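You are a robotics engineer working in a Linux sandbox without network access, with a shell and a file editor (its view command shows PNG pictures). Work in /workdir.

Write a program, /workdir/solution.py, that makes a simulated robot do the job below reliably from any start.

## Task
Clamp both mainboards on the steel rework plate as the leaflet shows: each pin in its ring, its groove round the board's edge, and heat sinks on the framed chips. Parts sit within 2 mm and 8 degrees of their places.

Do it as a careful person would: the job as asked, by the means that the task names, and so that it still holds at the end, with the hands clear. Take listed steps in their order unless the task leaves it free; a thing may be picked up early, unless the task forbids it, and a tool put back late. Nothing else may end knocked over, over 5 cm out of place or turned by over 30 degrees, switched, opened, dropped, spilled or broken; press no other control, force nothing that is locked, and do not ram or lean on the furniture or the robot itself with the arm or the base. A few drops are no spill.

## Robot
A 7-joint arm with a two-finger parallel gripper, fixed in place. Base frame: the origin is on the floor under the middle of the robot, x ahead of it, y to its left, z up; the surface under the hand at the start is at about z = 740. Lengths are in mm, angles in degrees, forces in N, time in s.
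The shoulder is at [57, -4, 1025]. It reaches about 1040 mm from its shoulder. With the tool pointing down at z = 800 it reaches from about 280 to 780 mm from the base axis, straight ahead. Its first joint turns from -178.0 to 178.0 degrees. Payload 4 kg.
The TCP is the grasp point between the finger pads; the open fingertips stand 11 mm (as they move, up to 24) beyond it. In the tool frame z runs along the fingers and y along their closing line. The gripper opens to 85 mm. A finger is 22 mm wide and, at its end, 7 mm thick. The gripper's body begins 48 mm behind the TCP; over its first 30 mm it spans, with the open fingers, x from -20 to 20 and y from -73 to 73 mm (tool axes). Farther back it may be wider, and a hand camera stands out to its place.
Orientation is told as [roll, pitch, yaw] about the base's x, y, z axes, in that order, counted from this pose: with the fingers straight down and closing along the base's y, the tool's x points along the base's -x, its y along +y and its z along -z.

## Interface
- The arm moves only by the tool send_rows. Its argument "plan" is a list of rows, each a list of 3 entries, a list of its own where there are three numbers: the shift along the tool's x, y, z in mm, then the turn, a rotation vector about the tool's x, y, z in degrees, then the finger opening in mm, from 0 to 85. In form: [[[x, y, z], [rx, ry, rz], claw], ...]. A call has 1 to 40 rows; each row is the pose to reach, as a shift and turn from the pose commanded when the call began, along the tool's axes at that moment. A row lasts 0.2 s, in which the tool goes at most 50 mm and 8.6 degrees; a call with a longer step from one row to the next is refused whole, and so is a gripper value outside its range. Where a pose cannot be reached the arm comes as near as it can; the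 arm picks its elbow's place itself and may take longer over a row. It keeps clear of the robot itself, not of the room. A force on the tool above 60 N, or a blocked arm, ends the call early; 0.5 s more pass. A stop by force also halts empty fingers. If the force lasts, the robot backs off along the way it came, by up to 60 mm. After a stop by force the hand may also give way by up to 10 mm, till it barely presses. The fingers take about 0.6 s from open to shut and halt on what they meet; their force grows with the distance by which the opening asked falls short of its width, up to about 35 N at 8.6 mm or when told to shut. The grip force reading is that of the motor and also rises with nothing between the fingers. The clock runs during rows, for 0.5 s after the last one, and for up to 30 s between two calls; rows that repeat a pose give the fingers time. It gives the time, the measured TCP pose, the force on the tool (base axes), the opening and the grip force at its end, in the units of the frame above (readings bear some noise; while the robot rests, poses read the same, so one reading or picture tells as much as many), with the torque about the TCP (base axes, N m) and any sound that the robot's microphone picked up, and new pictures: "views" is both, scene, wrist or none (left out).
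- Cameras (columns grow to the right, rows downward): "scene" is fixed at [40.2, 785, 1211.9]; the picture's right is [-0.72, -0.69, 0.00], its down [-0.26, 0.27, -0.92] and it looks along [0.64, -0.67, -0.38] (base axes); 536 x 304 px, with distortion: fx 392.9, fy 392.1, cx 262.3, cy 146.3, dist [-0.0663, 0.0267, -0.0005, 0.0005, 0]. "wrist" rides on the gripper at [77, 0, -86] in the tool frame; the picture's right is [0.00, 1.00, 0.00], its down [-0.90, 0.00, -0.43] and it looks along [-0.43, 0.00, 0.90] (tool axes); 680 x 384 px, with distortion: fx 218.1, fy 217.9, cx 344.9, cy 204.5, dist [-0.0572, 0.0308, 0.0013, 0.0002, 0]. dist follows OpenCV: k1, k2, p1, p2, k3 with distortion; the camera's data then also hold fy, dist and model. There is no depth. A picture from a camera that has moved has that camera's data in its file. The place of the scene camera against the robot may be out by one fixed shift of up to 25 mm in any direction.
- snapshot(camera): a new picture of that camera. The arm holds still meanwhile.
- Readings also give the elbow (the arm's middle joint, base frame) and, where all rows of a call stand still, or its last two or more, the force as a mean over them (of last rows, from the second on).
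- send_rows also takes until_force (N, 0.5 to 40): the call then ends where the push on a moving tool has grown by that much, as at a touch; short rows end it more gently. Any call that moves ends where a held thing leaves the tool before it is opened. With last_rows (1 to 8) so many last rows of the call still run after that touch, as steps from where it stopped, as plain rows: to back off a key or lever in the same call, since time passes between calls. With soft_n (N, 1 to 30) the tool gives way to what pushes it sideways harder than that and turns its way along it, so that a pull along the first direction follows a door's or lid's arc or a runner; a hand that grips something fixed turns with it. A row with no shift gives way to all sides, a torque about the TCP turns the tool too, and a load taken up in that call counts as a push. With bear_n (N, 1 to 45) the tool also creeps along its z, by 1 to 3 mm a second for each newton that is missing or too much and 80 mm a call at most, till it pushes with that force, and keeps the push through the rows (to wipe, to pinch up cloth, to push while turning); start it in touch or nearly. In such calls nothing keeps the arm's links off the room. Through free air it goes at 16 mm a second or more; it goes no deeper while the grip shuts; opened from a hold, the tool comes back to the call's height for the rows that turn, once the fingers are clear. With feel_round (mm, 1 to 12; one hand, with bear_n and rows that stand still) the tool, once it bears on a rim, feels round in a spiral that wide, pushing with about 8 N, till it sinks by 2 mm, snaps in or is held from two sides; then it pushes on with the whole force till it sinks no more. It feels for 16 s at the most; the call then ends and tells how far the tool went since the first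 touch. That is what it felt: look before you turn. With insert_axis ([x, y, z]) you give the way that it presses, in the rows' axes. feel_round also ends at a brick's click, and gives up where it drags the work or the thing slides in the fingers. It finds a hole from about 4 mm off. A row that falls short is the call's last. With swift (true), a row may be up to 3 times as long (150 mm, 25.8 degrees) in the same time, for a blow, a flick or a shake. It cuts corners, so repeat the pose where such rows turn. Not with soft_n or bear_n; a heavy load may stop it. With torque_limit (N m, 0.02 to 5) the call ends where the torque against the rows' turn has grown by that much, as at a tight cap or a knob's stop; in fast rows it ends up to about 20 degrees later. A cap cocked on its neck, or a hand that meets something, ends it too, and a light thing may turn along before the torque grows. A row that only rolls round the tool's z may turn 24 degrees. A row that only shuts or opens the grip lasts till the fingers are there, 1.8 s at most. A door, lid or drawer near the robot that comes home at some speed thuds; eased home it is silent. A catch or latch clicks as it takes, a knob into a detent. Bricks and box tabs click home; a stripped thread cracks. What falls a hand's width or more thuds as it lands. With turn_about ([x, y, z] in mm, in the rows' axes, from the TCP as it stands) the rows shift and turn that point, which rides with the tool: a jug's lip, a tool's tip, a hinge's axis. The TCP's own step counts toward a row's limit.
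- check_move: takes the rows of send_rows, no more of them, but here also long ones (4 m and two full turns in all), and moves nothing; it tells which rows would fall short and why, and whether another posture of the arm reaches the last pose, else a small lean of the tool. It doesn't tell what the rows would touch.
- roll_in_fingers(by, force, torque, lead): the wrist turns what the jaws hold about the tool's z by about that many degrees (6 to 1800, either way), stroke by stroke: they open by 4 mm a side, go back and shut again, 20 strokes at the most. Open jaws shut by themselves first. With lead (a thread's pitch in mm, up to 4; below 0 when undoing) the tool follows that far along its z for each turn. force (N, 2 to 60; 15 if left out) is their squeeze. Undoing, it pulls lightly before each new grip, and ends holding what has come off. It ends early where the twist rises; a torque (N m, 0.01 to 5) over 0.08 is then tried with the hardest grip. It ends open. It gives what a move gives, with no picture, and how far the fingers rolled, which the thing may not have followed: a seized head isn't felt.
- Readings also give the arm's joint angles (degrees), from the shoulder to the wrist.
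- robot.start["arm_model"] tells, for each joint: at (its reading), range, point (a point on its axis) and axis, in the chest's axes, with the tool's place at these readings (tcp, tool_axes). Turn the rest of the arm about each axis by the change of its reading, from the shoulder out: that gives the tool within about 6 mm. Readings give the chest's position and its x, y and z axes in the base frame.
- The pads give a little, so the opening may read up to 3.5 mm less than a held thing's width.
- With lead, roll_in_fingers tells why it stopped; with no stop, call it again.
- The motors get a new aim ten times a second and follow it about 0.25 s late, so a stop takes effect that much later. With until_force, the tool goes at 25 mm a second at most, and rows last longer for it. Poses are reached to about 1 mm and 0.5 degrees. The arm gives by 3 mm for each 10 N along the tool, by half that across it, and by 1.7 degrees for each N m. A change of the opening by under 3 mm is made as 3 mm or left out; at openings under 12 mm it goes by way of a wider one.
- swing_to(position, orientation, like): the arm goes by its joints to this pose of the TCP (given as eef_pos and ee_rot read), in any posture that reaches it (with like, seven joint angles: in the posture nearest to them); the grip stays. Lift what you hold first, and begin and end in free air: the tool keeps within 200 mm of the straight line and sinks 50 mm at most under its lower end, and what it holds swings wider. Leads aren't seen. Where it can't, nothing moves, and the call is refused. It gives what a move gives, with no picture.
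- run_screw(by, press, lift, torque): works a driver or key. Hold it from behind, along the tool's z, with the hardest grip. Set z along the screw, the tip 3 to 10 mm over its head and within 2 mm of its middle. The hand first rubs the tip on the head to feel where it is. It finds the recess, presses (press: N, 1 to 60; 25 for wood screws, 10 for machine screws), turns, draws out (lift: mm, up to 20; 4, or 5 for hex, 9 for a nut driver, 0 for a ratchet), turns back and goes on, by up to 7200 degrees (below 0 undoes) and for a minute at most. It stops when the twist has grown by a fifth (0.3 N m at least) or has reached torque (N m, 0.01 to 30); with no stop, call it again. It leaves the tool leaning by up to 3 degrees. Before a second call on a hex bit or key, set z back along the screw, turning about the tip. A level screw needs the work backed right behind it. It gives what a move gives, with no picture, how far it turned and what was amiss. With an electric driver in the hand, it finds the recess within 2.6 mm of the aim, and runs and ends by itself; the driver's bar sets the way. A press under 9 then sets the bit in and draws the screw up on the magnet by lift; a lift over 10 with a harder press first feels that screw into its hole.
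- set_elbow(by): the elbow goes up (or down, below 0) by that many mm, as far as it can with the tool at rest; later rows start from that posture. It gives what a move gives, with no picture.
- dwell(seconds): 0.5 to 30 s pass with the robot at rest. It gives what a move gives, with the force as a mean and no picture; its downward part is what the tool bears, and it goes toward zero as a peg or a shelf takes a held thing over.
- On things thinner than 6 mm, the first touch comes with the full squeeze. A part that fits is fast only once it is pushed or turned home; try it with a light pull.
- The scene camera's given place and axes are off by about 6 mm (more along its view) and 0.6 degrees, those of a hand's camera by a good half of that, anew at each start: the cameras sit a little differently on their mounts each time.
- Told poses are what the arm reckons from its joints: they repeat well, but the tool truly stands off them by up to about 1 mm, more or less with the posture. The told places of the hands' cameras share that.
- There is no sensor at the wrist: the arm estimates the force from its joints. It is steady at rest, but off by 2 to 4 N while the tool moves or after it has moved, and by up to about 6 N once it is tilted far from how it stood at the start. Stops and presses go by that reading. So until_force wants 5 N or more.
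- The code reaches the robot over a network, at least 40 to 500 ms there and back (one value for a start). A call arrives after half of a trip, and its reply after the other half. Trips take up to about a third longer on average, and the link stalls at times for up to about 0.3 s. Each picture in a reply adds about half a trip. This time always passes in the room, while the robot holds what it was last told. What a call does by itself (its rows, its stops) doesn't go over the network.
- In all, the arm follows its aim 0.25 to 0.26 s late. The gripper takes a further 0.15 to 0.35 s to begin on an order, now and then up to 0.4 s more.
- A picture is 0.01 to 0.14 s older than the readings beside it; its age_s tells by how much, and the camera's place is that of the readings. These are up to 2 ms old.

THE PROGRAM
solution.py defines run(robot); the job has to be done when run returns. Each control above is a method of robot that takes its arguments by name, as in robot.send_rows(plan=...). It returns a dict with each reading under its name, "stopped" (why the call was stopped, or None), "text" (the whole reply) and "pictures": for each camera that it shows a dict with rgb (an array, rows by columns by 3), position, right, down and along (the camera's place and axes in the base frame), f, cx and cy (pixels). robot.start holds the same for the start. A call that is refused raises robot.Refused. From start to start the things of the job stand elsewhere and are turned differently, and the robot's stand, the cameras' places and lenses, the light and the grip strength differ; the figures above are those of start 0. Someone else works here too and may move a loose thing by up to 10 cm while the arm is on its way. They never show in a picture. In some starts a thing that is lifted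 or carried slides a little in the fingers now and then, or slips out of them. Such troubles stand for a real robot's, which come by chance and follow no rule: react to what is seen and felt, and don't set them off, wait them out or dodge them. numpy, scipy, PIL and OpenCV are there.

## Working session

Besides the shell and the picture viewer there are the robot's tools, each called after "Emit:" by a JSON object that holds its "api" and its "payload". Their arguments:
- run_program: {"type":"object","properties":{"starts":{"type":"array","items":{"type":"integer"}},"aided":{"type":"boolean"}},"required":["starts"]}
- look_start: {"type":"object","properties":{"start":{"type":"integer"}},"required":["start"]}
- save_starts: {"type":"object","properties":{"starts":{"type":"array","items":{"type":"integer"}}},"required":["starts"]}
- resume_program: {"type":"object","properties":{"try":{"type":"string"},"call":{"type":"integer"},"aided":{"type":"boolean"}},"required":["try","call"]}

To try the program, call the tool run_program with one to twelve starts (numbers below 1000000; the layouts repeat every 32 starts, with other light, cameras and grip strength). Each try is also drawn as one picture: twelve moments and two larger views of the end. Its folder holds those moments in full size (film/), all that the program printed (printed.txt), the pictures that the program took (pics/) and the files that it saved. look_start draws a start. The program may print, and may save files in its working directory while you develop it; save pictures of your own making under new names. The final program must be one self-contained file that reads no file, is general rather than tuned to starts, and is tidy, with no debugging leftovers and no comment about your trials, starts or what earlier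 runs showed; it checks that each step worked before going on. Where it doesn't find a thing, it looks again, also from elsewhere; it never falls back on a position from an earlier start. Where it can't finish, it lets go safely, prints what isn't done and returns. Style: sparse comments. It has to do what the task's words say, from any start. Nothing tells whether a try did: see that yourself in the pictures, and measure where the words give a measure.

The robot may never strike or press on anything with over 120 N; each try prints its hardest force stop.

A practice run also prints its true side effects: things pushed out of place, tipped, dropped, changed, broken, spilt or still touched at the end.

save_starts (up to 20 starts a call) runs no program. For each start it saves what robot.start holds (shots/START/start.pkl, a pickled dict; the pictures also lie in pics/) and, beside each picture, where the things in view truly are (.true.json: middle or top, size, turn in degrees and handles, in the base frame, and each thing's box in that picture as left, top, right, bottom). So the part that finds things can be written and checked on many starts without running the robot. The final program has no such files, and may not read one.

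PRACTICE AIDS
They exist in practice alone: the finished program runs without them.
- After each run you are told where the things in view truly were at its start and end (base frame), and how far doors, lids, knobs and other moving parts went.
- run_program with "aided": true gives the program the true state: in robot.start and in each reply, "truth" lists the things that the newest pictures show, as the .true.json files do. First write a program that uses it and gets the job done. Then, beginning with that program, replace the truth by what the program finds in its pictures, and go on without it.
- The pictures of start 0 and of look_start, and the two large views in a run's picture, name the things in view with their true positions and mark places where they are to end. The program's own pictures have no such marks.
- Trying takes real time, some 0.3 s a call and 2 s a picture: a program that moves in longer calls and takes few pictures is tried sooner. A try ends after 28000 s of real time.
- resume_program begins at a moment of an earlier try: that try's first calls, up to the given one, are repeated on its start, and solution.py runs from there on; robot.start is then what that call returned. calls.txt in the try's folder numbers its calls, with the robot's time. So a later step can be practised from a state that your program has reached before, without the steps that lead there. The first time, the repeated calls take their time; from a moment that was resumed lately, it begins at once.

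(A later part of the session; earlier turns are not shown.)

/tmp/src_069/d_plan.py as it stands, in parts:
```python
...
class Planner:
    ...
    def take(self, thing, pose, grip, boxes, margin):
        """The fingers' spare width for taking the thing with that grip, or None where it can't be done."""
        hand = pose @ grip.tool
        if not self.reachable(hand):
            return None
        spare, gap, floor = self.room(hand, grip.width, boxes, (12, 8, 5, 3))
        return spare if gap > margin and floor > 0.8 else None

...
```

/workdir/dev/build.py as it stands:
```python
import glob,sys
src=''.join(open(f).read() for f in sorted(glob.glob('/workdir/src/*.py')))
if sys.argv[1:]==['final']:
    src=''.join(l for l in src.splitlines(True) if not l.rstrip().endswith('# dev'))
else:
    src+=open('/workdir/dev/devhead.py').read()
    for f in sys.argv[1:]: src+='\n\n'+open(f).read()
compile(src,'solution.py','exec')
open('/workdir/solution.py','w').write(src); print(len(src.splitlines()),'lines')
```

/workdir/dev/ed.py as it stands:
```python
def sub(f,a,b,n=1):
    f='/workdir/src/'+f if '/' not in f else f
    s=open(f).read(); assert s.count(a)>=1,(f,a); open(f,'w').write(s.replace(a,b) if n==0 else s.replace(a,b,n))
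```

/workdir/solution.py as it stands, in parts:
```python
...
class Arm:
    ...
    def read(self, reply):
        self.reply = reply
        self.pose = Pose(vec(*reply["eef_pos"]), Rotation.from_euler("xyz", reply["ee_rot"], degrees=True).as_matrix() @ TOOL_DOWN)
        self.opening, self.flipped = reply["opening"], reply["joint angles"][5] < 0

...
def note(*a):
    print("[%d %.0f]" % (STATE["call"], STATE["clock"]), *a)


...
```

View /workdir/runs/070_start411/film.png

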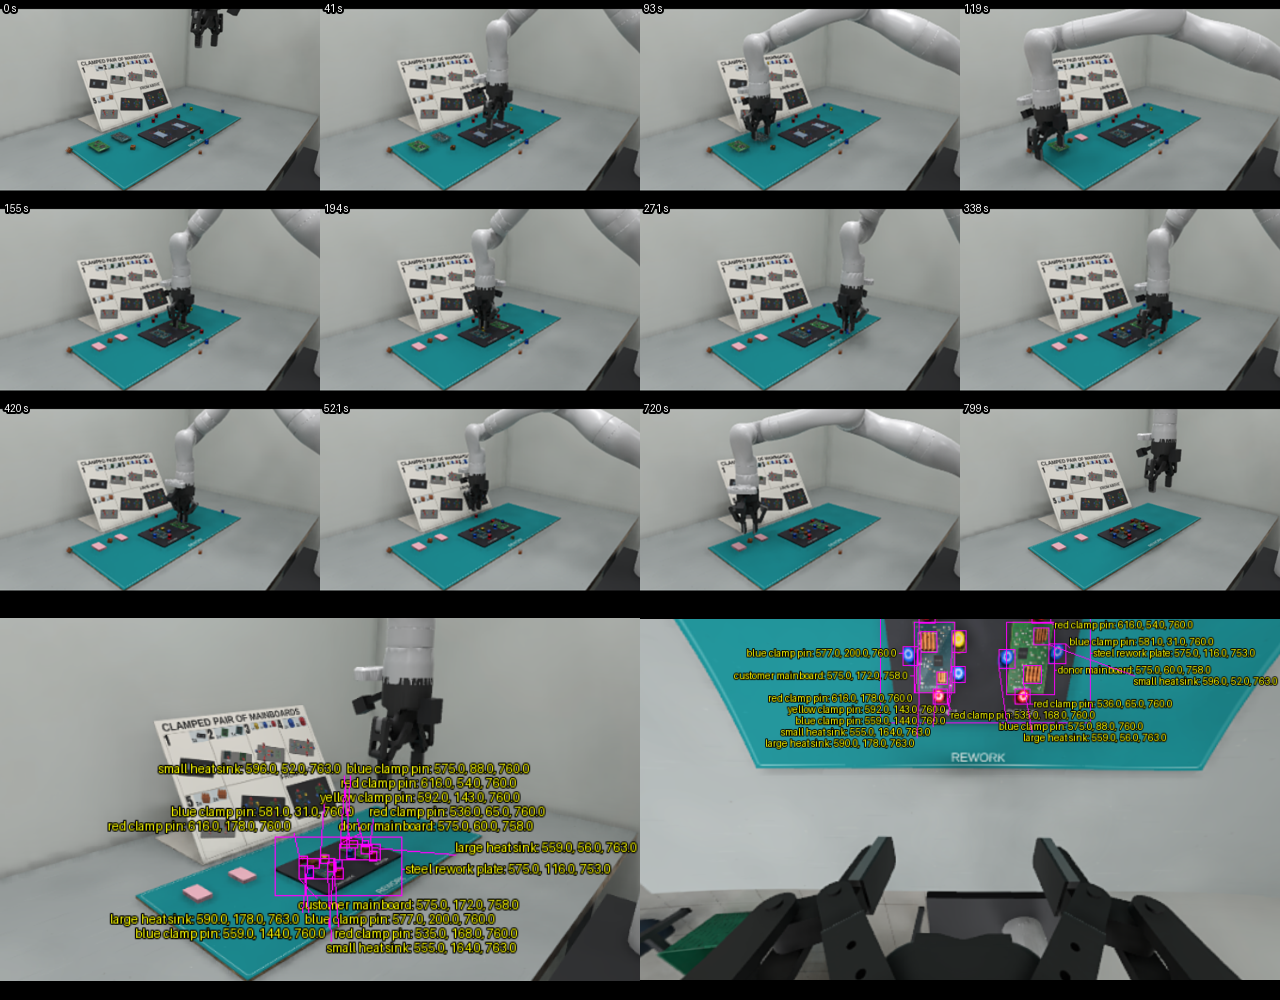

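```bash
cd /workdir; sed -n 100,120p src/b_w_things.py | cut -c1-220; ls runs/070_start411 runs/070_start411/film; ls runs/070_start411/pics | tail -4
```

```text
        board = Place(f"{name} board", Kind(colour, "board", vec(46, 70, 3.4), top), Pose(vec(x, 0, 5.7), np.eye(3)))
        boards.append([board])
        pins.append([Place(f"{tint} pin of the {name} board", PINS[tint],
                           Pose(vec(x, 0, 8) + rz(side) @ [39.35 if side % 180 else 27.35, along, 0], rz(side)), board)
                     for tint, side, along in rings])
        sinks.append([Place(f"{size} heat sink of the {name} board", kind, board.pose.shifted([*chip, SEAT + 5.5]), board)
                      for size, kind, chip in zip(("large", "small"), (LARGE, SMALL), chips)])
    return boards + pins + sinks


STEPS = leaflet_steps()
PLACES = [place for step in STEPS for place in step]
BOARDS = [place for place in PLACES if place.kind.family == "board"]
PLATE_SIZE = vec(224, 136, 6)
PEGS = dict(zip(BOARDS, ([(17.9, 28.7), (-15.6, -28.2)], [(-17.8, 23.8), (15.9, -28.5)])))
RINGS = [Lines.ring(place.ring, 8.67, {"red": RED, "blue": BLUE, "yellow": WARM}[place.kind.colour], 1.4)
         for place in PLACES if place.kind.round]
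PLATE = Lines.join(RINGS + [Lines.frame(-0.15 * UP, (111.6, 67.67), 16, RED, 1.2, True)])
ATTITUDES = [rz(a) @ spin(b * axis) for a in range(0, 360, 15) for b in (0, 25, 45, 65, 90) for axis in (vec(1, 0, 0), vec(0.7, 0.7, 0))]
QUARTER_TURNS = Rotation.create_group("O").as_matrix().round()
FIRM = 1e-3
runs/070_start411:
calls.txt
film
film.png
log.pkl
pics
printed.txt
solution.py

runs/070_start411/film:
00_0s.png
01_41s.png
02_93s.png
03_119s.png
04_155s.png
05_194s.png
06_271s.png
07_338s.png
08_420s.png
09_521s.png
10_720s.png
11_799s.png
418_wrist.json
418_wrist.png
419_wrist.json
419_wrist.png
```

```bash
cd /workdir; grep -n -B9 -A5 "no clear way" runs/070_start403/printed.txt | cut -c1-170 | head -70; grep -n "no clear way" -B32 -A6 src/e_job.py | cut -c1-200
```

```text
309-[238 498]    in sight 0.07
310-[243 507]    gripped 14.9 18.7 [-0.3  -0.38 -0.59]
311-[248 519]    feel 0.09 -0.01 [-0.5, -1.0, 4.6]
312-[251 524] == blue pin of the donor board blue 15.0 [ 535.77 -308.37  753.72] False
313-[253 528]    upright blue [ 534.15 -309.53  753.15] dz -0.13 share 1.00 coloured 1.00
314-[253 528] == blue pin of the donor board blue 15.0 [ 534.15 -309.53  753.27] True
315-[253 528]    plan [ 0.    0.   24.85] yaw -150 12 8
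316-[255 535]    in sight 0.48
317-[260 543]    gripped 14.9 18.3 [-0.13 -0.27  0.52]
318:Looking again: the arm has no clear way.
319-[265 554]    feel -0.42 -0.42 [-0.1, 0.0, 3.4]
320-[272 570]    plate moved [ 0.08  0.08 -0.19] [-0.03  0.06  0.04] share [0.69]
321-[272 570]    blob copper 16.0 [588. 151.] 29 279.0 0.40
322-[272 570]    blob blue 15.0 [ 557. -536.] -141 276.75 0.56
323-[272 570]    blob copper 16.0 [733.  24.] 23 265.5 0.63
--
326-[272 570]    blob red 15.0 [ 678. -343.] 0 119.25 0.56
327-[272 570]    blob copper 11.0 [539. 130.] 26 117.0 0.57
328-[272 570]    blob copper 11.0 [508. 118.] 29 108.0 0.51
329-[272 570] == blue pin of the donor board blue 15.0 [ 533.97 -309.17  753.27] False
330-[274 576]    upright blue [ 533.77 -309.81  753.4 ] dz 0.13 share 0.92 coloured 1.00
331-[274 576] == blue pin of the donor board blue 15.0 [ 533.77 -309.81  753.27] True
332-[274 576]    plan [ 0.    0.   24.85] yaw -150 12 8
333-[275 581]    in sight 0.42
334-[280 589]    gripped 14.9 18.2 [-0.12 -0.06  0.32]
335:Looking again: the arm has no clear way.
336-[285 600]    feel -0.12 -0.12 [0.0, 0.4, 3.7]
337-[292 616]    plate moved [-0.16  0.05 -0.55] [-0.    0.03 -0.08] share [0.68]
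338-[292 616]    blob copper 16.0 [588. 151.] 25 317.25 0.50
339-[292 616]    blob copper 16.0 [733.  24.] 26 270.0 0.55
340-[292 616]    blob blue 15.0 [ 557. -538.] -140 216.0 0.56
44-    def rise(self):
45-        goal = self.planner.hover(self.arm.aim, self.solid())
46-        if np.linalg.norm(goal.p - self.arm.aim.p) > 1.5 and not self.straight(goal, step=6):
47-            raise Failed("the hand is caught")
48-
49-    def unwind(self):
50-        """A steep lean may flip the wrist. High over the table, swings back to the posture that the plans assume."""
51-        for point in (vec(440, 0, 1000), vec(400, 0, 1100)):
52-            if self.arm.flipped and not self.held:
53-                self.rise()
54-                self.straight(Pose(point, self.arm.aim.R))
55-                self.arm.swing(Pose(point, tool(180)))
56-                note("UNWIND", self.arm.reply["joint angles"])  # dev
57-
58-    def go(self, goals, claw=None):
59-        """Travels to the first of the goals that has a clear way, and gives the view from there."""
60-        self.unwind()
61-        arm, planner, solid = self.arm, self.planner, self.solid(claw)
62-        start = planner.hover(arm.aim, solid)
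63-        for goal in goals:
64-            if arm.joints(goal) is None or not planner.free(goal, solid):
65-                continue
66-            for on_the_way in (claw, None):
67-                body = self.solid(on_the_way)
68-                if path := arm.route(start, goal, lambda x: planner.free(x, body)):
69-                    path = [start] + path if start.p[2] > arm.aim.p[2] + 2 else path
70-                    if on_the_way != claw:
71-                        path = [goal] if self.move(path) else None
72-                    if not (path and self.move(path + [goal] * 2, claw, look=True)):
73-                        raise Failed("the arm was stopped on its way")
74-                    return self.view()
75-        if claw is None or claw >= arm.claw:
76:            raise Failed("the arm has no clear way")
77-        self.straight(start)
78-        self.set_claw(claw)  # narrower fingers may find a way
79-        return self.go(goals)
80-
81-    def look_at(self, point, slant, earlier=()):
82-        return self.go(self.planner.viewpoints(point, slant, earlier, self.solid(85)), 85)
```

```bash
cd /workdir; sed -n 300,309p runs/070_start403/printed.txt | cut -c1-170; sed -n 340,372p runs/070_start403/printed.txt | grep -v blob | cut -c1-170; sed -n 392,533p src/e_job.py | grep -v '# dev$' | cut -c1-200
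```

```text
[221 465]    restage [20.53  0.   -7.47] slants 20 20 end tilt 90 [ 535.   -308.5   752.77]
[222 468]    in sight 0.40
[227 476]    gripped 14.9 18.9 [-0.06 -0.4   0.09]
[232 488]    feel -0.20 -0.20 [-0.4, 0.8, 5.2]
[235 492] == blue pin of the donor board blue 15.0 [ 535.54 -308.83  752.71] False
[237 495]    upright blue [ 537.62 -306.76  753.51] dz 0.24 share 0.31 coloured 0.53
[237 495]    recognise blue 15.0 [ 535.47 -309.08  752.77] up [ 0.76  0.65 -0.  ] miss 0.14/0.14 margin 0.94 views 2
[237 495] == blue pin of the donor board blue 15.0 [ 535.47 -309.08  752.77] True
[237 495]    restage [17.88  0.   15.01] slants 40 45 end tilt 5 [ 535.  -308.5  753.9]
[238 498]    in sight 0.07
[292 616] == blue pin of the donor board blue 15.0 [ 557.19 -537.69  747.27] False
[294 622]    upright blue [ 557.22 -539.59  747.31] dz 0.04 share 0.98 coloured 1.00
[294 622] == blue pin of the donor board blue 15.0 [ 557.22 -539.59  747.27] True
[294 622]    plan [-2.3   0.   26.25] yaw -180 12 8
[295 627]    in sight 0.45
[300 636]    gripped 14.9 20.1 [ 0.36 -0.11  0.29]
[302 641]    plate moved [0.4  0.13 0.41] [-0.15  0.13  0.04] share [0.8]
[302 641]    held share 1.00
[302 641]    gauge in hand [-0.38  0.13  0.03] error [ 8.26  0.03 27.28] [ 0.    0.1  -0.11]
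[305 647]    feel 0.29 0.29 [-0.1, -0.4, 2.7]
[305 647]    plate moved [1.08 0.24 0.33] [-0.13  0.07 -0.14] share [0.97]
[305 647]    held share 1.00
[305 647]    gauge in hand [0.54 0.21 0.23] error [6.74 0.11 0.  ] [-0.    0.1   0.03]
[307 650]    slid 4.5: riding 0.00 aim 0.00 -> -0.00
[308 652]    slid 0.6: riding 0.00 aim 0.00 -> -0.00
[308 652]    plate moved [0.02 0.07 0.28] [-0.21  0.03 -0.06] share [0.9]
[308 652]    held share 1.00
[308 652]    gauge in hand [ 0.11 -0.07  0.09] error [ 0.89 -0.44  0.  ] [-0.    0.1   0.09]
[311 658]    plate moved [-0.36 -0.45  0.28] [0.08 0.12 0.17] share [0.88]
[312 660]    plate moved [-0.23  0.1   0.3 ] [ 0.08  0.11 -0.01] share [0.93]
[312 660]    audit donor board [-0.4   0.05  0.05] [-0.14 -0.11 -0.34] share 0.95
[312 660]    audit blue pin of the donor board [ 1.   -0.38 -0.02] [0. 0. 0.] share 1.00
[312 660] == blue pin of the donor board blue 15.0 [ 534.5  -309.    753.27] False
[314 664]    upright blue [ 534.09 -309.63  753.17] dz -0.10 share 1.00 coloured 1.00
[314 664] == blue pin of the donor board blue 15.0 [ 534.09 -309.63  753.27] True
[314 664]    plan [-0.    0.   24.85] yaw -90 12 8
[315 667]    in sight 0.22
        doubtful = group = [place for place in PLACES if place in site.placed and board in (place, place.board)]
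        for side in (65, 30):
            sights += [self.overlook(board, x, group) for x in (side, -side)]
            views = [view.moved(site.plate @ plate.inverse()) for view, plate in sights]
            poses = {place: self.measure(place, views) for place in group}
            heights = [pose.p[2] - place.pose.p[2] for place, pose in poses.items() if pose]
            poses = {place: pose and pose.shifted(-np.median(heights + [0, 0]) * UP) for place, pose in poses.items()}
            for place in doubtful:
                if self.sits_well(place, poses[place], place in strict):
                    site.placed[place] = poses[place].levelled().at_height(place.pose.p[2])
                    doubtful = [x for x in doubtful if x is not place]
            if not doubtful:
                return
        for place in group if board in doubtful else doubtful:
            last = site.placed.pop(place)
            site.loose.append(Thing(place.kind, site.plate @ (poses[place] or last), poses[place] is not None))

    def choose(self, place):
        """The loose thing to handle next for a place: one that is in the way, or else the nearest that may suit."""
        site = self.site
        spot = Box(site.plate @ site.target(place), place.kind.size / 2)
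        things = [x for x in site.loose if x.kind is place.kind]
        things = things or [x for x in site.loose if not x.sure and x.kind in WARM_KINDS and place.kind in WARM_KINDS]
        if not things:
            raise Failed(f"no part is in sight for the {place.name}")
        thing = min(things, key=lambda x: (site.failures(x) // 2, spot.gap(x.pose.p)))
        strays = [x for x in site.loose if x is not thing and x.kind.family != "board" and not (place.board and site.nearly_placed(x))]
        return min([x for x in strays if spot.gap(x.pose.p) < 24] + [thing], key=lambda x: site.failures(x) // 3), thing

    def advance(self, place):
        """One step toward filling a place: a close look at a thing, setting it aside upright, or placing it."""
        thing, wanted = self.choose(place)
        try:
            if not thing.sure:
                self.inspect(thing)
            elif plan := thing is wanted and thing.pose.tilt < 50 and self.planner.direct(thing, place):
                if self.pick(thing, plan):
                    self.seat(thing, place, plan)
            else:
                self.set_aside(thing)
        except Failed:
            if thing.sure:
                self.site.setbacks.append(thing.pose.p)
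            raise

    def seat(self, thing, place, plan):
        """Brings the gripped thing to its place. A small part gets up to three tries for a close fit."""
        site, hand = self.site, self.hand
        self.lift(thing)
        hand.go([self.planner.hover(self.holding_at(site.plate @ site.target(place) @ place.entry()), hand.solid())])
        {"board": self.seat_board, "pin": self.seat_pin, "sink": self.seat_sink}[place.kind.family](place)
        hand.release(plan.end_spare)
        site.placed[place] = site.target(place)
        self.placings[place] += 1
        hand.rise()
        self.audit(place.board or place, [place] if place.board and self.placings[place] < 3 else [])

    def set_aside(self, thing):
        """Moves a thing to a clear spot; where the fingers have no room for that, turns to its neighbours."""
        near = [x for x in self.site.loose if x is not thing and np.linalg.norm(x.pose.p - thing.pose.p) < thing.kind.size[1] / 2 + 45]
        if unsure := [x for x in near if not x.sure and self.site.failures(x) < 2]:
            self.inspect(unsure[0])
            return
        if way := thing.kind.family == "board" and self.planner.slide(thing):
            self.hand.push(thing, *way)
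            return
        for other in [thing] + near:
            if plan := other.sure and other.kind.family != "board" and self.planner.restage(other):
                if self.pick(other, plan):
                    self.lift(other)
                    self.hand.set_down(plan.end @ plan.grip.tool, plan.end_spare)
                    self.site.setbacks += [plan.end.p] * bool(plan.start.tilt < 10)
                return
        raise Failed(f"the fingers can't get at a {thing.kind.colour} {thing.kind.family}")

    def open_places(self):
        return [place for place in PLACES if place not in self.site.placed]

    def begin(self):
        self.find_mat()
        for tries_left in (2, 1, 0):
            try:
                return self.prepare()
            except Failed as trouble:
                if not tries_left:
                    raise
                self.hand.rise()

    def work(self):
        self.begin()
        steps, stale, checked = Counter(), False, False
        while not checked:
            place = next(iter(self.open_places()), None)
            steps[place] += 1
            if steps[place] > 60:
                raise Failed("too many tries")
            try:
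                if stale:
                    self.hand.come_clear()
                    self.look_again()
                    stale = False
                if place:
                    self.advance(place)
                else:
                    for board in BOARDS:
                        self.audit(board)
                    checked = not self.open_places()
            except Failed as trouble:
                print(f"Looking again: {trouble}.")
                steps[place] += 3
                stale = True

    def withdraw(self):
        self.hand.come_clear()
        point = vec(440, self.arm.aim.p[1], 960)
        self.hand.go([Pose(point, tool(180)), self.arm.aim.at_height(960)], 85)


def run(robot):
    job = Job(robot)
    try:
        job.work()
        print("Both boards are clamped and all heat sinks are in place.")
    except Exception as trouble:
        print(f"Stopped: {trouble}. Not done: {', '.join(place.name for place in job.open_places()) or 'the last check'}.")
    try:
        if job.site.leaflet:
            job.withdraw()
    except Exception as trouble:
        print(f"The hand could not withdraw: {trouble}.")
```

```bash
cd /workdir; sed -n 1,175p src/d_plan.py | grep -v '# dev$' | cut -c1-200
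```

```text
@dataclass(eq=False)
class Grip:
    """The tool's pose in a thing's frame, and the width between the pads."""
    tool: Pose
    width: int

    @staticmethod
    def of(kind, R, reach, shift, spare=0):
        """The grip whose fingertips pass by reach the point that lies shift from the thing's middle."""
        width = round(np.ptp(kind.hull() @ R[:, 1])) + spare
        return Grip(Pose(shift + (reach - tip_length(width)) * R[:, 2], R), width)


@dataclass
class Plan:
    """From one pose of a thing to another, with the fingers' spare width at both."""
    grip: Grip
    start: Pose
    start_spare: int
    end: Pose
    end_spare: int


# By family: the sides to grip from with their costs, the tool's leans, the fingertips' reaches, and their shifts.
GRIPS = {"board": ({90: 0, 270: 0, 0: 5, 180: 5}, range(-24, 25, 4), (4.6, 3.7), (0, -13, 13, -26, 26)),
         "pin": ({0: 0, 180: 0, 90: 8, 270: 8}, range(-20, 21, 5), (-0.5, -2, -3.5), (0,)),
         "sink": ({0: 0, 180: 0, 90: 25, 270: 25}, (0,), (-0.5, -1.5, -2.3), (0, -3, 3))}
WANTED_GAP = {"board": 0.8, "pin": 0.8, "sink": 1.5}
SYMMETRY = {"board": 360, "pin": 15, "sink": 180}


class Planner:
    """Chooses grips and viewpoints that the arm can reach without touching anything."""

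    def __init__(self, arm, site):
        self.arm, self.site, self.random = arm, site, np.random.default_rng(0)

    def ranked(self, ways, thing):
        """By cost, which comes first in each. After failures with the thing the order is shaken, to try other ways."""
        doubt = 8 * max(self.site.failures(thing) - 1, 0)
        return sorted(ways, key=lambda way: way[0] + doubt * self.random.random())

    def bearing(self, point):
        return heading(point - self.arm.shoulder)

    def hover(self, hand, solid):
        """The hand drawn up between its fingers until the solid (in the tool frame) is at travel level."""
        out = unit(UP - hand.R[2, 1] * hand.R[:, 1])
        return hand.shifted(out * max(self.site.travel_level + 2 - hand(solid)[:, 2].min(), 0) / out[2])

    def free(self, hand, solid):
        points = hand(solid)
        margin = np.clip(-0.08 * solid[:, 2], 0, None)
        return points[:, 2].min() > self.site.travel_level - 3 and (self.site.leaflet.gap(points) - margin).min() > 2

    def reachable(self, hand):
        return all(self.arm.joints(hand.shifted(rise * UP)) is not None for rise in (0, 40))

    def effort(self, hand, before):
        """The wrist's turn from before to hand, and more where it ends near its stop."""
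        a, b = (wrap(x.yaw - self.bearing(x.p)) for x in (hand, before))
        return abs(a - b) + 3 * max(abs(a) - 120, 0)

    def room(self, hand, width, boxes, spares):
        """The most spare width that the fingers may have, and their gaps to the boxes and to the floor."""
        def gap(opening, solids):
            local = hand_points(opening)
            points, margin = hand(local), np.clip(-0.08 * local[:, 2], 0, None)
            return min((x - margin).min() for x in [points[:, 2] - self.site.table] * (solids is tops) + [s.gap(points) for s in solids])

        tops = self.site.tops()
        boxes = [box for box in boxes if box is self.site.leaflet or box.gap(hand.p) < 170]
        shut, floor = gap(width, boxes), gap(width, tops)
        for spare in spares:
            wide, wide_floor = gap(width + spare, boxes), gap(width + spare, tops)
            if wide > min(shut - 0.1, 1.5) and wide_floor > min(floor - 0.1, 1.5):
                break
        return spare, min(shut, wide), min(floor, wide_floor)

    def take(self, thing, pose, grip, boxes, margin):
        """The fingers' spare width for taking the thing with that grip, or None where it can't be done."""
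        hand = pose @ grip.tool
        if not self.reachable(hand):
            return None
        spare, gap, floor = self.room(hand, grip.width, boxes, (12, 8, 5, 3))
        return spare if gap > margin and floor > 0.8 else None

    def direct(self, thing, place):
        """A plan that takes the thing straight to its place, or None."""
        kind, boxes, end = thing.kind, self.site.obstacles(thing), self.site.plate @ self.site.target(place)
        if kind.family == "sink":
            end = end @ place.entry()
        (sides, leans, reaches, shifts), options = GRIPS[kind.family], []
        for side, lean, reach, shift in itertools.product(sides, leans, reaches, shifts):
            corner = 9 * abs(np.tan(np.radians(lean))) * (kind.family == "board")  # a leaning fingertip's corner reaches deeper
            grip = Grip.of(kind, rz(side) @ spin([0, lean, 0]) @ TOOL_DOWN, reach - corner, shift * rz(side)[:, 0])
            hand = end @ grip.tool
            if self.reachable(hand):
                spare, gap, floor = self.room(hand, grip.width, boxes, (8, 5, 3, 2))
                outside = np.linalg.norm((hand(CAMERA) - self.site.plate.p)[:2])
                cost = sides[side] + 0.6 * abs(lean) + 2 * (reaches[0] - reach) + 0.5 * abs(shift) + 0.05 * outside
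                if floor > 1 and gap > -2:
                    options.append((cost + 15 * max(WANTED_GAP[kind.family] - gap, 0), gap, grip, spare))
        best_gap = max((x[1] for x in options), default=0)
        starts = [thing.pose.turned(rz(a)) for a in range(0, 360, SYMMETRY[kind.family])]
        ways = [(cost + 0.02 * (self.effort(start @ grip.tool, self.arm.aim) + self.effort(end @ grip.tool, start @ grip.tool)),
                 start, grip, spare) for cost, gap, grip, spare in options if gap > min(best_gap - 0.8, 0.3) for start in starts]
        ways = self.ranked(ways, thing)
        for margin in (1.5, 0.5, min(best_gap - 1, 0)) if self.site.nearly_placed(thing) else (1.5, 0.5):
            for _, start, grip, end_spare in ways:
                if spare := self.take(thing, start, grip, boxes, margin):
                    return Plan(grip, start, spare, end, end_spare)
        return None

    def free_spots(self, thing):
        """Clear spots on the mat in easy reach, the nearest first."""
        site = self.site
        x, y = site.mat.half[:2] - 35
        spots = site.mat.pose(lattice(np.arange(-x, x, 15), np.arange(-y, y, 15), [3]))
        room = np.min([box.gap(spots) for box in site.obstacles(thing) + site.tops()[1:]], axis=0)
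        out = np.linalg.norm((spots - self.arm.shoulder)[:, :2], axis=1)
        cost = 12 * np.maximum(60 - room, 0) + 3 * np.maximum(abs(out - 500) - 70, 0) + 0.3 * np.linalg.norm(spots - thing.pose.p, axis=1)
        return [spots[i] for i in np.argsort(cost)[:30:6] if room[i] > 22]

    def restage(self, thing):
        """A plan that sets a small part on a clear spot, turned as far toward upright as one move allows, or None.
        Where room or reach is short, the fingers come askew and turn the part as they close."""
        kind, boxes, spots = thing.kind, self.site.obstacles(thing), self.free_spots(thing)
        on_end = kind.round and abs(thing.pose.R[2, 2]) > 0.7
        sides = [rz(a) for a in range(0, 360, 30 if on_end else 90)] + [spin([a, 0, 0]) for a in (90, -90)]
        ways = []
        for side, lean in itertools.product(sides, range(-180, 180, 5)):
            R = side @ spin([0, lean, 0]) @ TOOL_DOWN
            slant = angle_between(thing.pose.R @ R[:, 2], -UP)
            if slant > 52:
                continue
            grips = [(3 * abs(shift) - 4 * reach, Grip.of(kind, R, reach, shift * R[:, 0])) for reach in (4, 2.5, 1, -0.5, -2) for shift in (0, -6, 6)]
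            for tilt in range(-50, 51, 5):
                attitude = spin([0, tilt, 0]) @ TOOL_DOWN @ R.T
                rest = kind.at_rest(attitude)
                if (fall := turn_between(attitude, rest)) < 27:
                    cost = 2 * angle_between(rest[:, 2], UP) + 1.2 * fall + 0.25 * (slant + abs(tilt))
                    ways += [(cost + extra, grip, attitude) for extra, grip in grips]
        ways = self.ranked(ways, thing)
        for margin, skew in [(1.5, 0), (0.2, 0), (-1, 0)] + [(1.5, a) for a in (15, -15, 30, -30)]:
            start = Pose(thing.pose.p, rz(skew) @ thing.pose.R)
            take = cache(lambda grip: self.take(thing, start, grip, boxes, margin) or 0)
            for _, grip, attitude in ways:
                if take(grip) > abs(skew) / 3 and (end := self.set_down(kind, grip, attitude, spots, boxes, start @ grip.tool)):
                    return Plan(grip, start, take(grip), end, 10)
        return None

    def can_right(self, kind, pose):
        """False if the thing would lie on its side with its top where the arm can't lean in from."""
        top = kind.at_rest(pose.R)[:, 2]
        leans = [tool(heading(top) + flip, 45, heading(-top)) for flip in (0, 180)]
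        return abs(top[2]) > 0.7 or any(self.reachable(Pose(pose.p - 22 * R[:, 2], R)) for R in leans)

    def set_down(self, kind, grip, attitude, spots, boxes, before):
        """A pose of that attitude on one of the spots in which the hand can let go of the thing, or None."""
        for spot in spots:
            ends = [Pose(spot + kind.depth(attitude) * UP, rz(yaw) @ attitude) for yaw in range(0, 360, 20)]
            ends = [end for end in ends if self.reachable(end @ grip.tool) and self.can_right(kind, end)]
            for end in sorted(ends, key=lambda x: self.effort(x @ grip.tool, before) + abs(self.arm.joints(x @ grip.tool)[4]))[:5]:
                _, gap, floor = self.room(end @ grip.tool, grip.width, boxes, (10,))
                if floor < 1.2:
                    break
                if gap > 6:
                    return end
        return None

    @staticmethod
    def pushes(start, base):
```

```bash
cd /workdir; cp -r src /tmp/src_070; python3 dev/build.py final; cp solution.py /tmp/final_071.py; grep -n "note(\|# dev\|pickle\|open(\|truth\|imwrite\|DEBUG\|VERB" solution.py; python3 -m pyflakes solution.py 2>&1 | head; echo ---; grep -n "#" solution.py | cut -c1-170; echo ---; sed -n 1,30p solution.py; awk '{ if (length($0)>150) n++ } END {print n+0, "lines over 150"}' solution.py
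```

```text
1761 lines
python3.13: No module named pyflakes
---
324:SEAT = 0.15  # height of a chip's top over the middle of a board
326:PIN_SLACK = 0.6  # so that a board, which has play on its pegs, does not bump its pins
465:    for patches, least, grown in ((cv2.dilate(mask, disc(9)), 1500, 0), (opened(mask, 12), 900, 5)):  # joined up, or else split
568:        worst = max(range(len(views)), key=lambda i: outline_miss(kind, pose, planes[i]).mean())  # something may hide the part there
680:        self.level = 752.0  # top of the plate, until it is felt
1021:# By family: the sides to grip from with their costs, the tool's leans, the fingertips' reaches, and their shifts.
1092:            corner = 9 * abs(np.tan(np.radians(lean))) * (kind.family == "board")  # a leaning fingertip's corner reaches deeper
1327:        self.set_claw(claw)  # narrower fingers may find a way
1595:            if not 0.45 < short.max() < before - 0.3:  # there, or stopped by the frame
---
"""Clamps both mainboards on the rework plate: boards, then their pins, then the heat sinks."""
import copy
import itertools
from collections import Counter
from contextlib import suppress
from dataclasses import dataclass, replace
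from functools import cache

import cv2
import numpy as np
from scipy.ndimage import map_coordinates, median_filter
from scipy.optimize import least_squares
from scipy.spatial.transform import Rotation

UP = np.array([0.0, 0.0, 1.0])
TOOL_DOWN = np.diag([-1.0, 1.0, -1.0])
CAMERA = np.array([77.0, 0.0, -86.0])


class Failed(Exception):
    """A step did not work."""


def vec(*values):
    return np.array(values, float)


def unit(v):
    return v / np.linalg.norm(v)

2 lines over 150
```

```bash
cd /workdir; python3 - <<'E'
import ast,re,collections
src=open('solution.py').read(); t=ast.parse(src)
names=collections.Counter(re.findall(r'[A-Za-z_]\w*',src))
for n in ast.walk(t):
    if isinstance(n,(ast.FunctionDef,ast.ClassDef)) and names[n.name]<2 and not n.name.startswith('__'): print('unused def',n.name)
for n in t.body:
    if isinstance(n,ast.Assign):
        for x in ast.walk(n.targets[0]):
            if isinstance(x,ast.Name) and names[x.id]<2: print('unused const',x.id)
    if isinstance(n,(ast.Import,ast.ImportFrom)):
        for a in n.names:
            if names[(a.asname or a.name).split('.')[0]]<2: print('unused import',a.name)
for f in ast.walk(t):
    if isinstance(f,ast.FunctionDef):
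        st={x.id for x in ast.walk(f) if isinstance(x,ast.Name) and isinstance(x.ctx,ast.Store)}
        ld={x.id for x in ast.walk(f) if isinstance(x,ast.Name) and isinstance(x.ctx,ast.Load)}
        args={a.arg for a in f.args.args+f.args.kwonlyargs}-{'self'}
        if u:=(st|args)-ld-{'_'}: print(f.name,'unused',u)
        for h in ast.walk(f):
            if isinstance(h,ast.ExceptHandler) and h.name and h.name not in ld: print(f.name,'unused exc',h.name)
E
grep -n -i "start [0-9]\|trial\|earlier run\|seed" solution.py
```

```text
take unused {'thing'}
begin unused exc trouble
```

```bash
cd /workdir; grep -n "\.take(\|def take" src/*.py | cut -c1-170; grep -n "def take" -A10 src/d_plan.py | cut -c1-170; grep -n "def begin" -A12 src/e_job.py; awk 'length($0)>150 {print FILENAME": "FNR": "$0}' src/*.py | grep -v '# dev$'; python3 - <<'E'
import re
s=open('/workdir/solution.py').read()
print([s[:m.start()].count('\n') for m in re.finditer(r'\n\n\n\n',s)], [s[:m.start()].count('\n') for m in re.finditer(r'[ \t]+\n',s)])
E
```

```text
src/d_plan.py:82:    def take(self, thing, pose, grip, boxes, margin):
src/d_plan.py:113:                if spare := self.take(thing, start, grip, boxes, margin):
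src/d_plan.py:149:            take = cache(lambda grip: self.take(thing, start, grip, boxes, margin) or 0)
src/d_plan.py:224:                if not base.covers(pose.p, -15) and any(self.take(board, pose, grip, boxes, 3) for grip in grips):
82:    def take(self, thing, pose, grip, boxes, margin):
83-        """The fingers' spare width for taking the thing with that grip, or None where it can't be done."""
84-        hand = pose @ grip.tool
85-        if not self.reachable(hand):
86-            return None
87-        spare, gap, floor = self.room(hand, grip.width, boxes, (12, 8, 5, 3))
88-        return spare if gap > margin and floor > 0.8 else None
89-
90-    def direct(self, thing, place):
91-        """A plan that takes the thing straight to its place, or None."""
92-        kind, boxes, end = thing.kind, self.site.obstacles(thing), self.site.plate @ self.site.target(place)
475:    def begin(self):
476-        self.find_mat()
477-        for tries_left in (2, 1, 0):
478-            try:
479-                return self.prepare()
480-            except Failed as trouble:
481-                note("TROUBLE", trouble)  # dev
482-                if not tries_left:
483-                    raise
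484-                self.hand.rise()
485-
486-    def work(self):
487-        self.begin()
src/b_x_site.py: 180:         x = least_squares(lambda x: np.r_[np.ravel(view.project(self.plate.nudged(x)(points)) - pixels), 0.1 * x[:3], x[3:]], np.zeros(6), loss="soft_l1").x
src/d_plan.py: 139:             grips = [(3 * abs(shift) - 4 * reach, Grip.of(kind, R, reach, shift * R[:, 0])) for reach in (4, 2.5, 1, -0.5, -2) for shift in (0, -6, 6)]
[993] []
```

```bash
cd /workdir; python3 - <<'E'
exec(open('dev/ed.py').read())
sub('d_plan.py','def take(self, thing, pose, grip, boxes, margin):\n        """The fingers\' spare width for taking the thing with that grip,','def take(self, pose, grip, boxes, margin):\n        """The fingers\' spare width for taking a thing at that pose with that grip,')
sub('d_plan.py','self.take(thing, start,','self.take(start,',0)
sub('d_plan.py','self.take(board, pose,','self.take(pose,')
sub('e_job.py','''            except Failed as trouble:
                note("TROUBLE", trouble)  # dev
                if not tries_left:''','''            except Failed:
                if not tries_left:''')
sub('b_x_site.py','''0.1 * x[:3], x[3:]], np.zeros(6), loss="soft_l1").x''','''0.1 * x[:3], x[3:]],
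                          np.zeros(6), loss="soft_l1").x''')
sub('d_plan.py','''shift * R[:, 0])) for reach in (4, 2.5, 1, -0.5, -2) for shift in (0, -6, 6)]''','''shift * R[:, 0]))
                     for reach in (4, 2.5, 1, -0.5, -2) for shift in (0, -6, 6)]''')
E
sed -n 988,1000p solution.py; tail -c 200 src/c_arm.py | cat -A | tail -3; grep -n "\.take(" src/*.py | cut -c1-150
```

```text
        return True

    def swing(self, goal):
        euler = Rotation.from_matrix(goal.R @ TOOL_DOWN).as_euler("xyz", degrees=True)
        with suppress(self.robot.Refused):
            self.read(self.robot.swing_to(position=goal.p.tolist(), orientation=euler.tolist(), like=self.joints(goal).tolist()))
        self.aim = goal if np.linalg.norm(self.pose.p - goal.p) < 4 else self.pose



@dataclass(eq=False)
class Grip:
    """The tool's pose in a thing's frame, and the width between the pads."""
lf.read(self.robot.swing_to(position=goal.p.tolist(), orientation=euler.tolist(), like=self.joints(goal).tolist()))$
        self.aim = goal if np.linalg.norm(self.pose.p - goal.p) < 4 else self.pose$
$
src/d_plan.py:113:                if spare := self.take(start, grip, boxes, margin):
src/d_plan.py:150:            take = cache(lambda grip: self.take(start, grip, boxes, margin) or 0)
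src/d_plan.py:225:                if not base.covers(pose.p, -15) and any(self.take(pose, grip, boxes, 3) for grip in grips):
```

```bash
cd /workdir; python3 - <<'E'
f='/workdir/src/c_arm.py'; s=open(f).read().rstrip('\n')+'\n'; open(f,'w').write(s)
E
python3 dev/build.py final; diff /tmp/final_071.py solution.py; cp solution.py /tmp/final_071.py; python3 -c "import solution; print('imports')"; rm -rf __pycache__; sed -n 212,228p src/d_plan.py | cut -c1-170
```

```text
1762 lines
801c801,802
<         x = least_squares(lambda x: np.r_[np.ravel(view.project(self.plate.nudged(x)(points)) - pixels), 0.1 * x[:3], x[3:]], np.zeros(6), loss="soft_l1").x
---
>         x = least_squares(lambda x: np.r_[np.ravel(view.project(self.plate.nudged(x)(points)) - pixels), 0.1 * x[:3], x[3:]],
>                           np.zeros(6), loss="soft_l1").x
997d997
< 
1077,1078c1077,1078
<     def take(self, thing, pose, grip, boxes, margin):
<         """The fingers' spare width for taking the thing with that grip, or None where it can't be done."""
---
>     def take(self, pose, grip, boxes, margin):
>         """The fingers' spare width for taking a thing at that pose with that grip, or None where it can't be done."""
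1108c1108
<                 if spare := self.take(thing, start, grip, boxes, margin):
---
>                 if spare := self.take(start, grip, boxes, margin):
1134c1134,1135
<             grips = [(3 * abs(shift) - 4 * reach, Grip.of(kind, R, reach, shift * R[:, 0])) for reach in (4, 2.5, 1, -0.5, -2) for shift in (0, -6, 6)]
---
>             grips = [(3 * abs(shift) - 4 * reach, Grip.of(kind, R, reach, shift * R[:, 0]))
>                      for reach in (4, 2.5, 1, -0.5, -2) for shift in (0, -6, 6)]
1144c1145
<             take = cache(lambda grip: self.take(thing, start, grip, boxes, margin) or 0)
---
>             take = cache(lambda grip: self.take(start, grip, boxes, margin) or 0)
1219c1220
<                 if not base.covers(pose.p, -15) and any(self.take(board, pose, grip, boxes, 3) for grip in grips):
---
>                 if not base.covers(pose.p, -15) and any(self.take(pose, grip, boxes, 3) for grip in grips):
1715c1716
<             except Failed as trouble:
---
>             except Failed:
imports
        outline = kind.top.points[kind.top.layer == TAN][::2]
        grips = [Grip.of(kind, rz(side) @ TOOL_DOWN, 4.6, vec(0, end, 0)) for side in (90, 270) for end in (-26, 26)]
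        ways, seen = [(0, None, [board.pose.levelled().at_height(height + 1.7)], None)], set()
        while ways and len(seen) < 250:
            (cost, side, path, first), *ways = self.ranked(ways, board)
            pose = path[-1]
            cell = (*pose.p[:2] // 12, wrap(pose.yaw, 180) // 10)
            if cell in seen:
                continue
            if side is not None:
                if not (pusher := self.pusher(kind, side, path, base, fixed, boxes)):
                    continue
                first = first or (pusher, path)
                if not base.covers(pose.p, -15) and any(self.take(pose, grip, boxes, 3) for grip in grips):
                    return first
            seen.add(cell)
            for side, path in self.pushes(pose, base):
```

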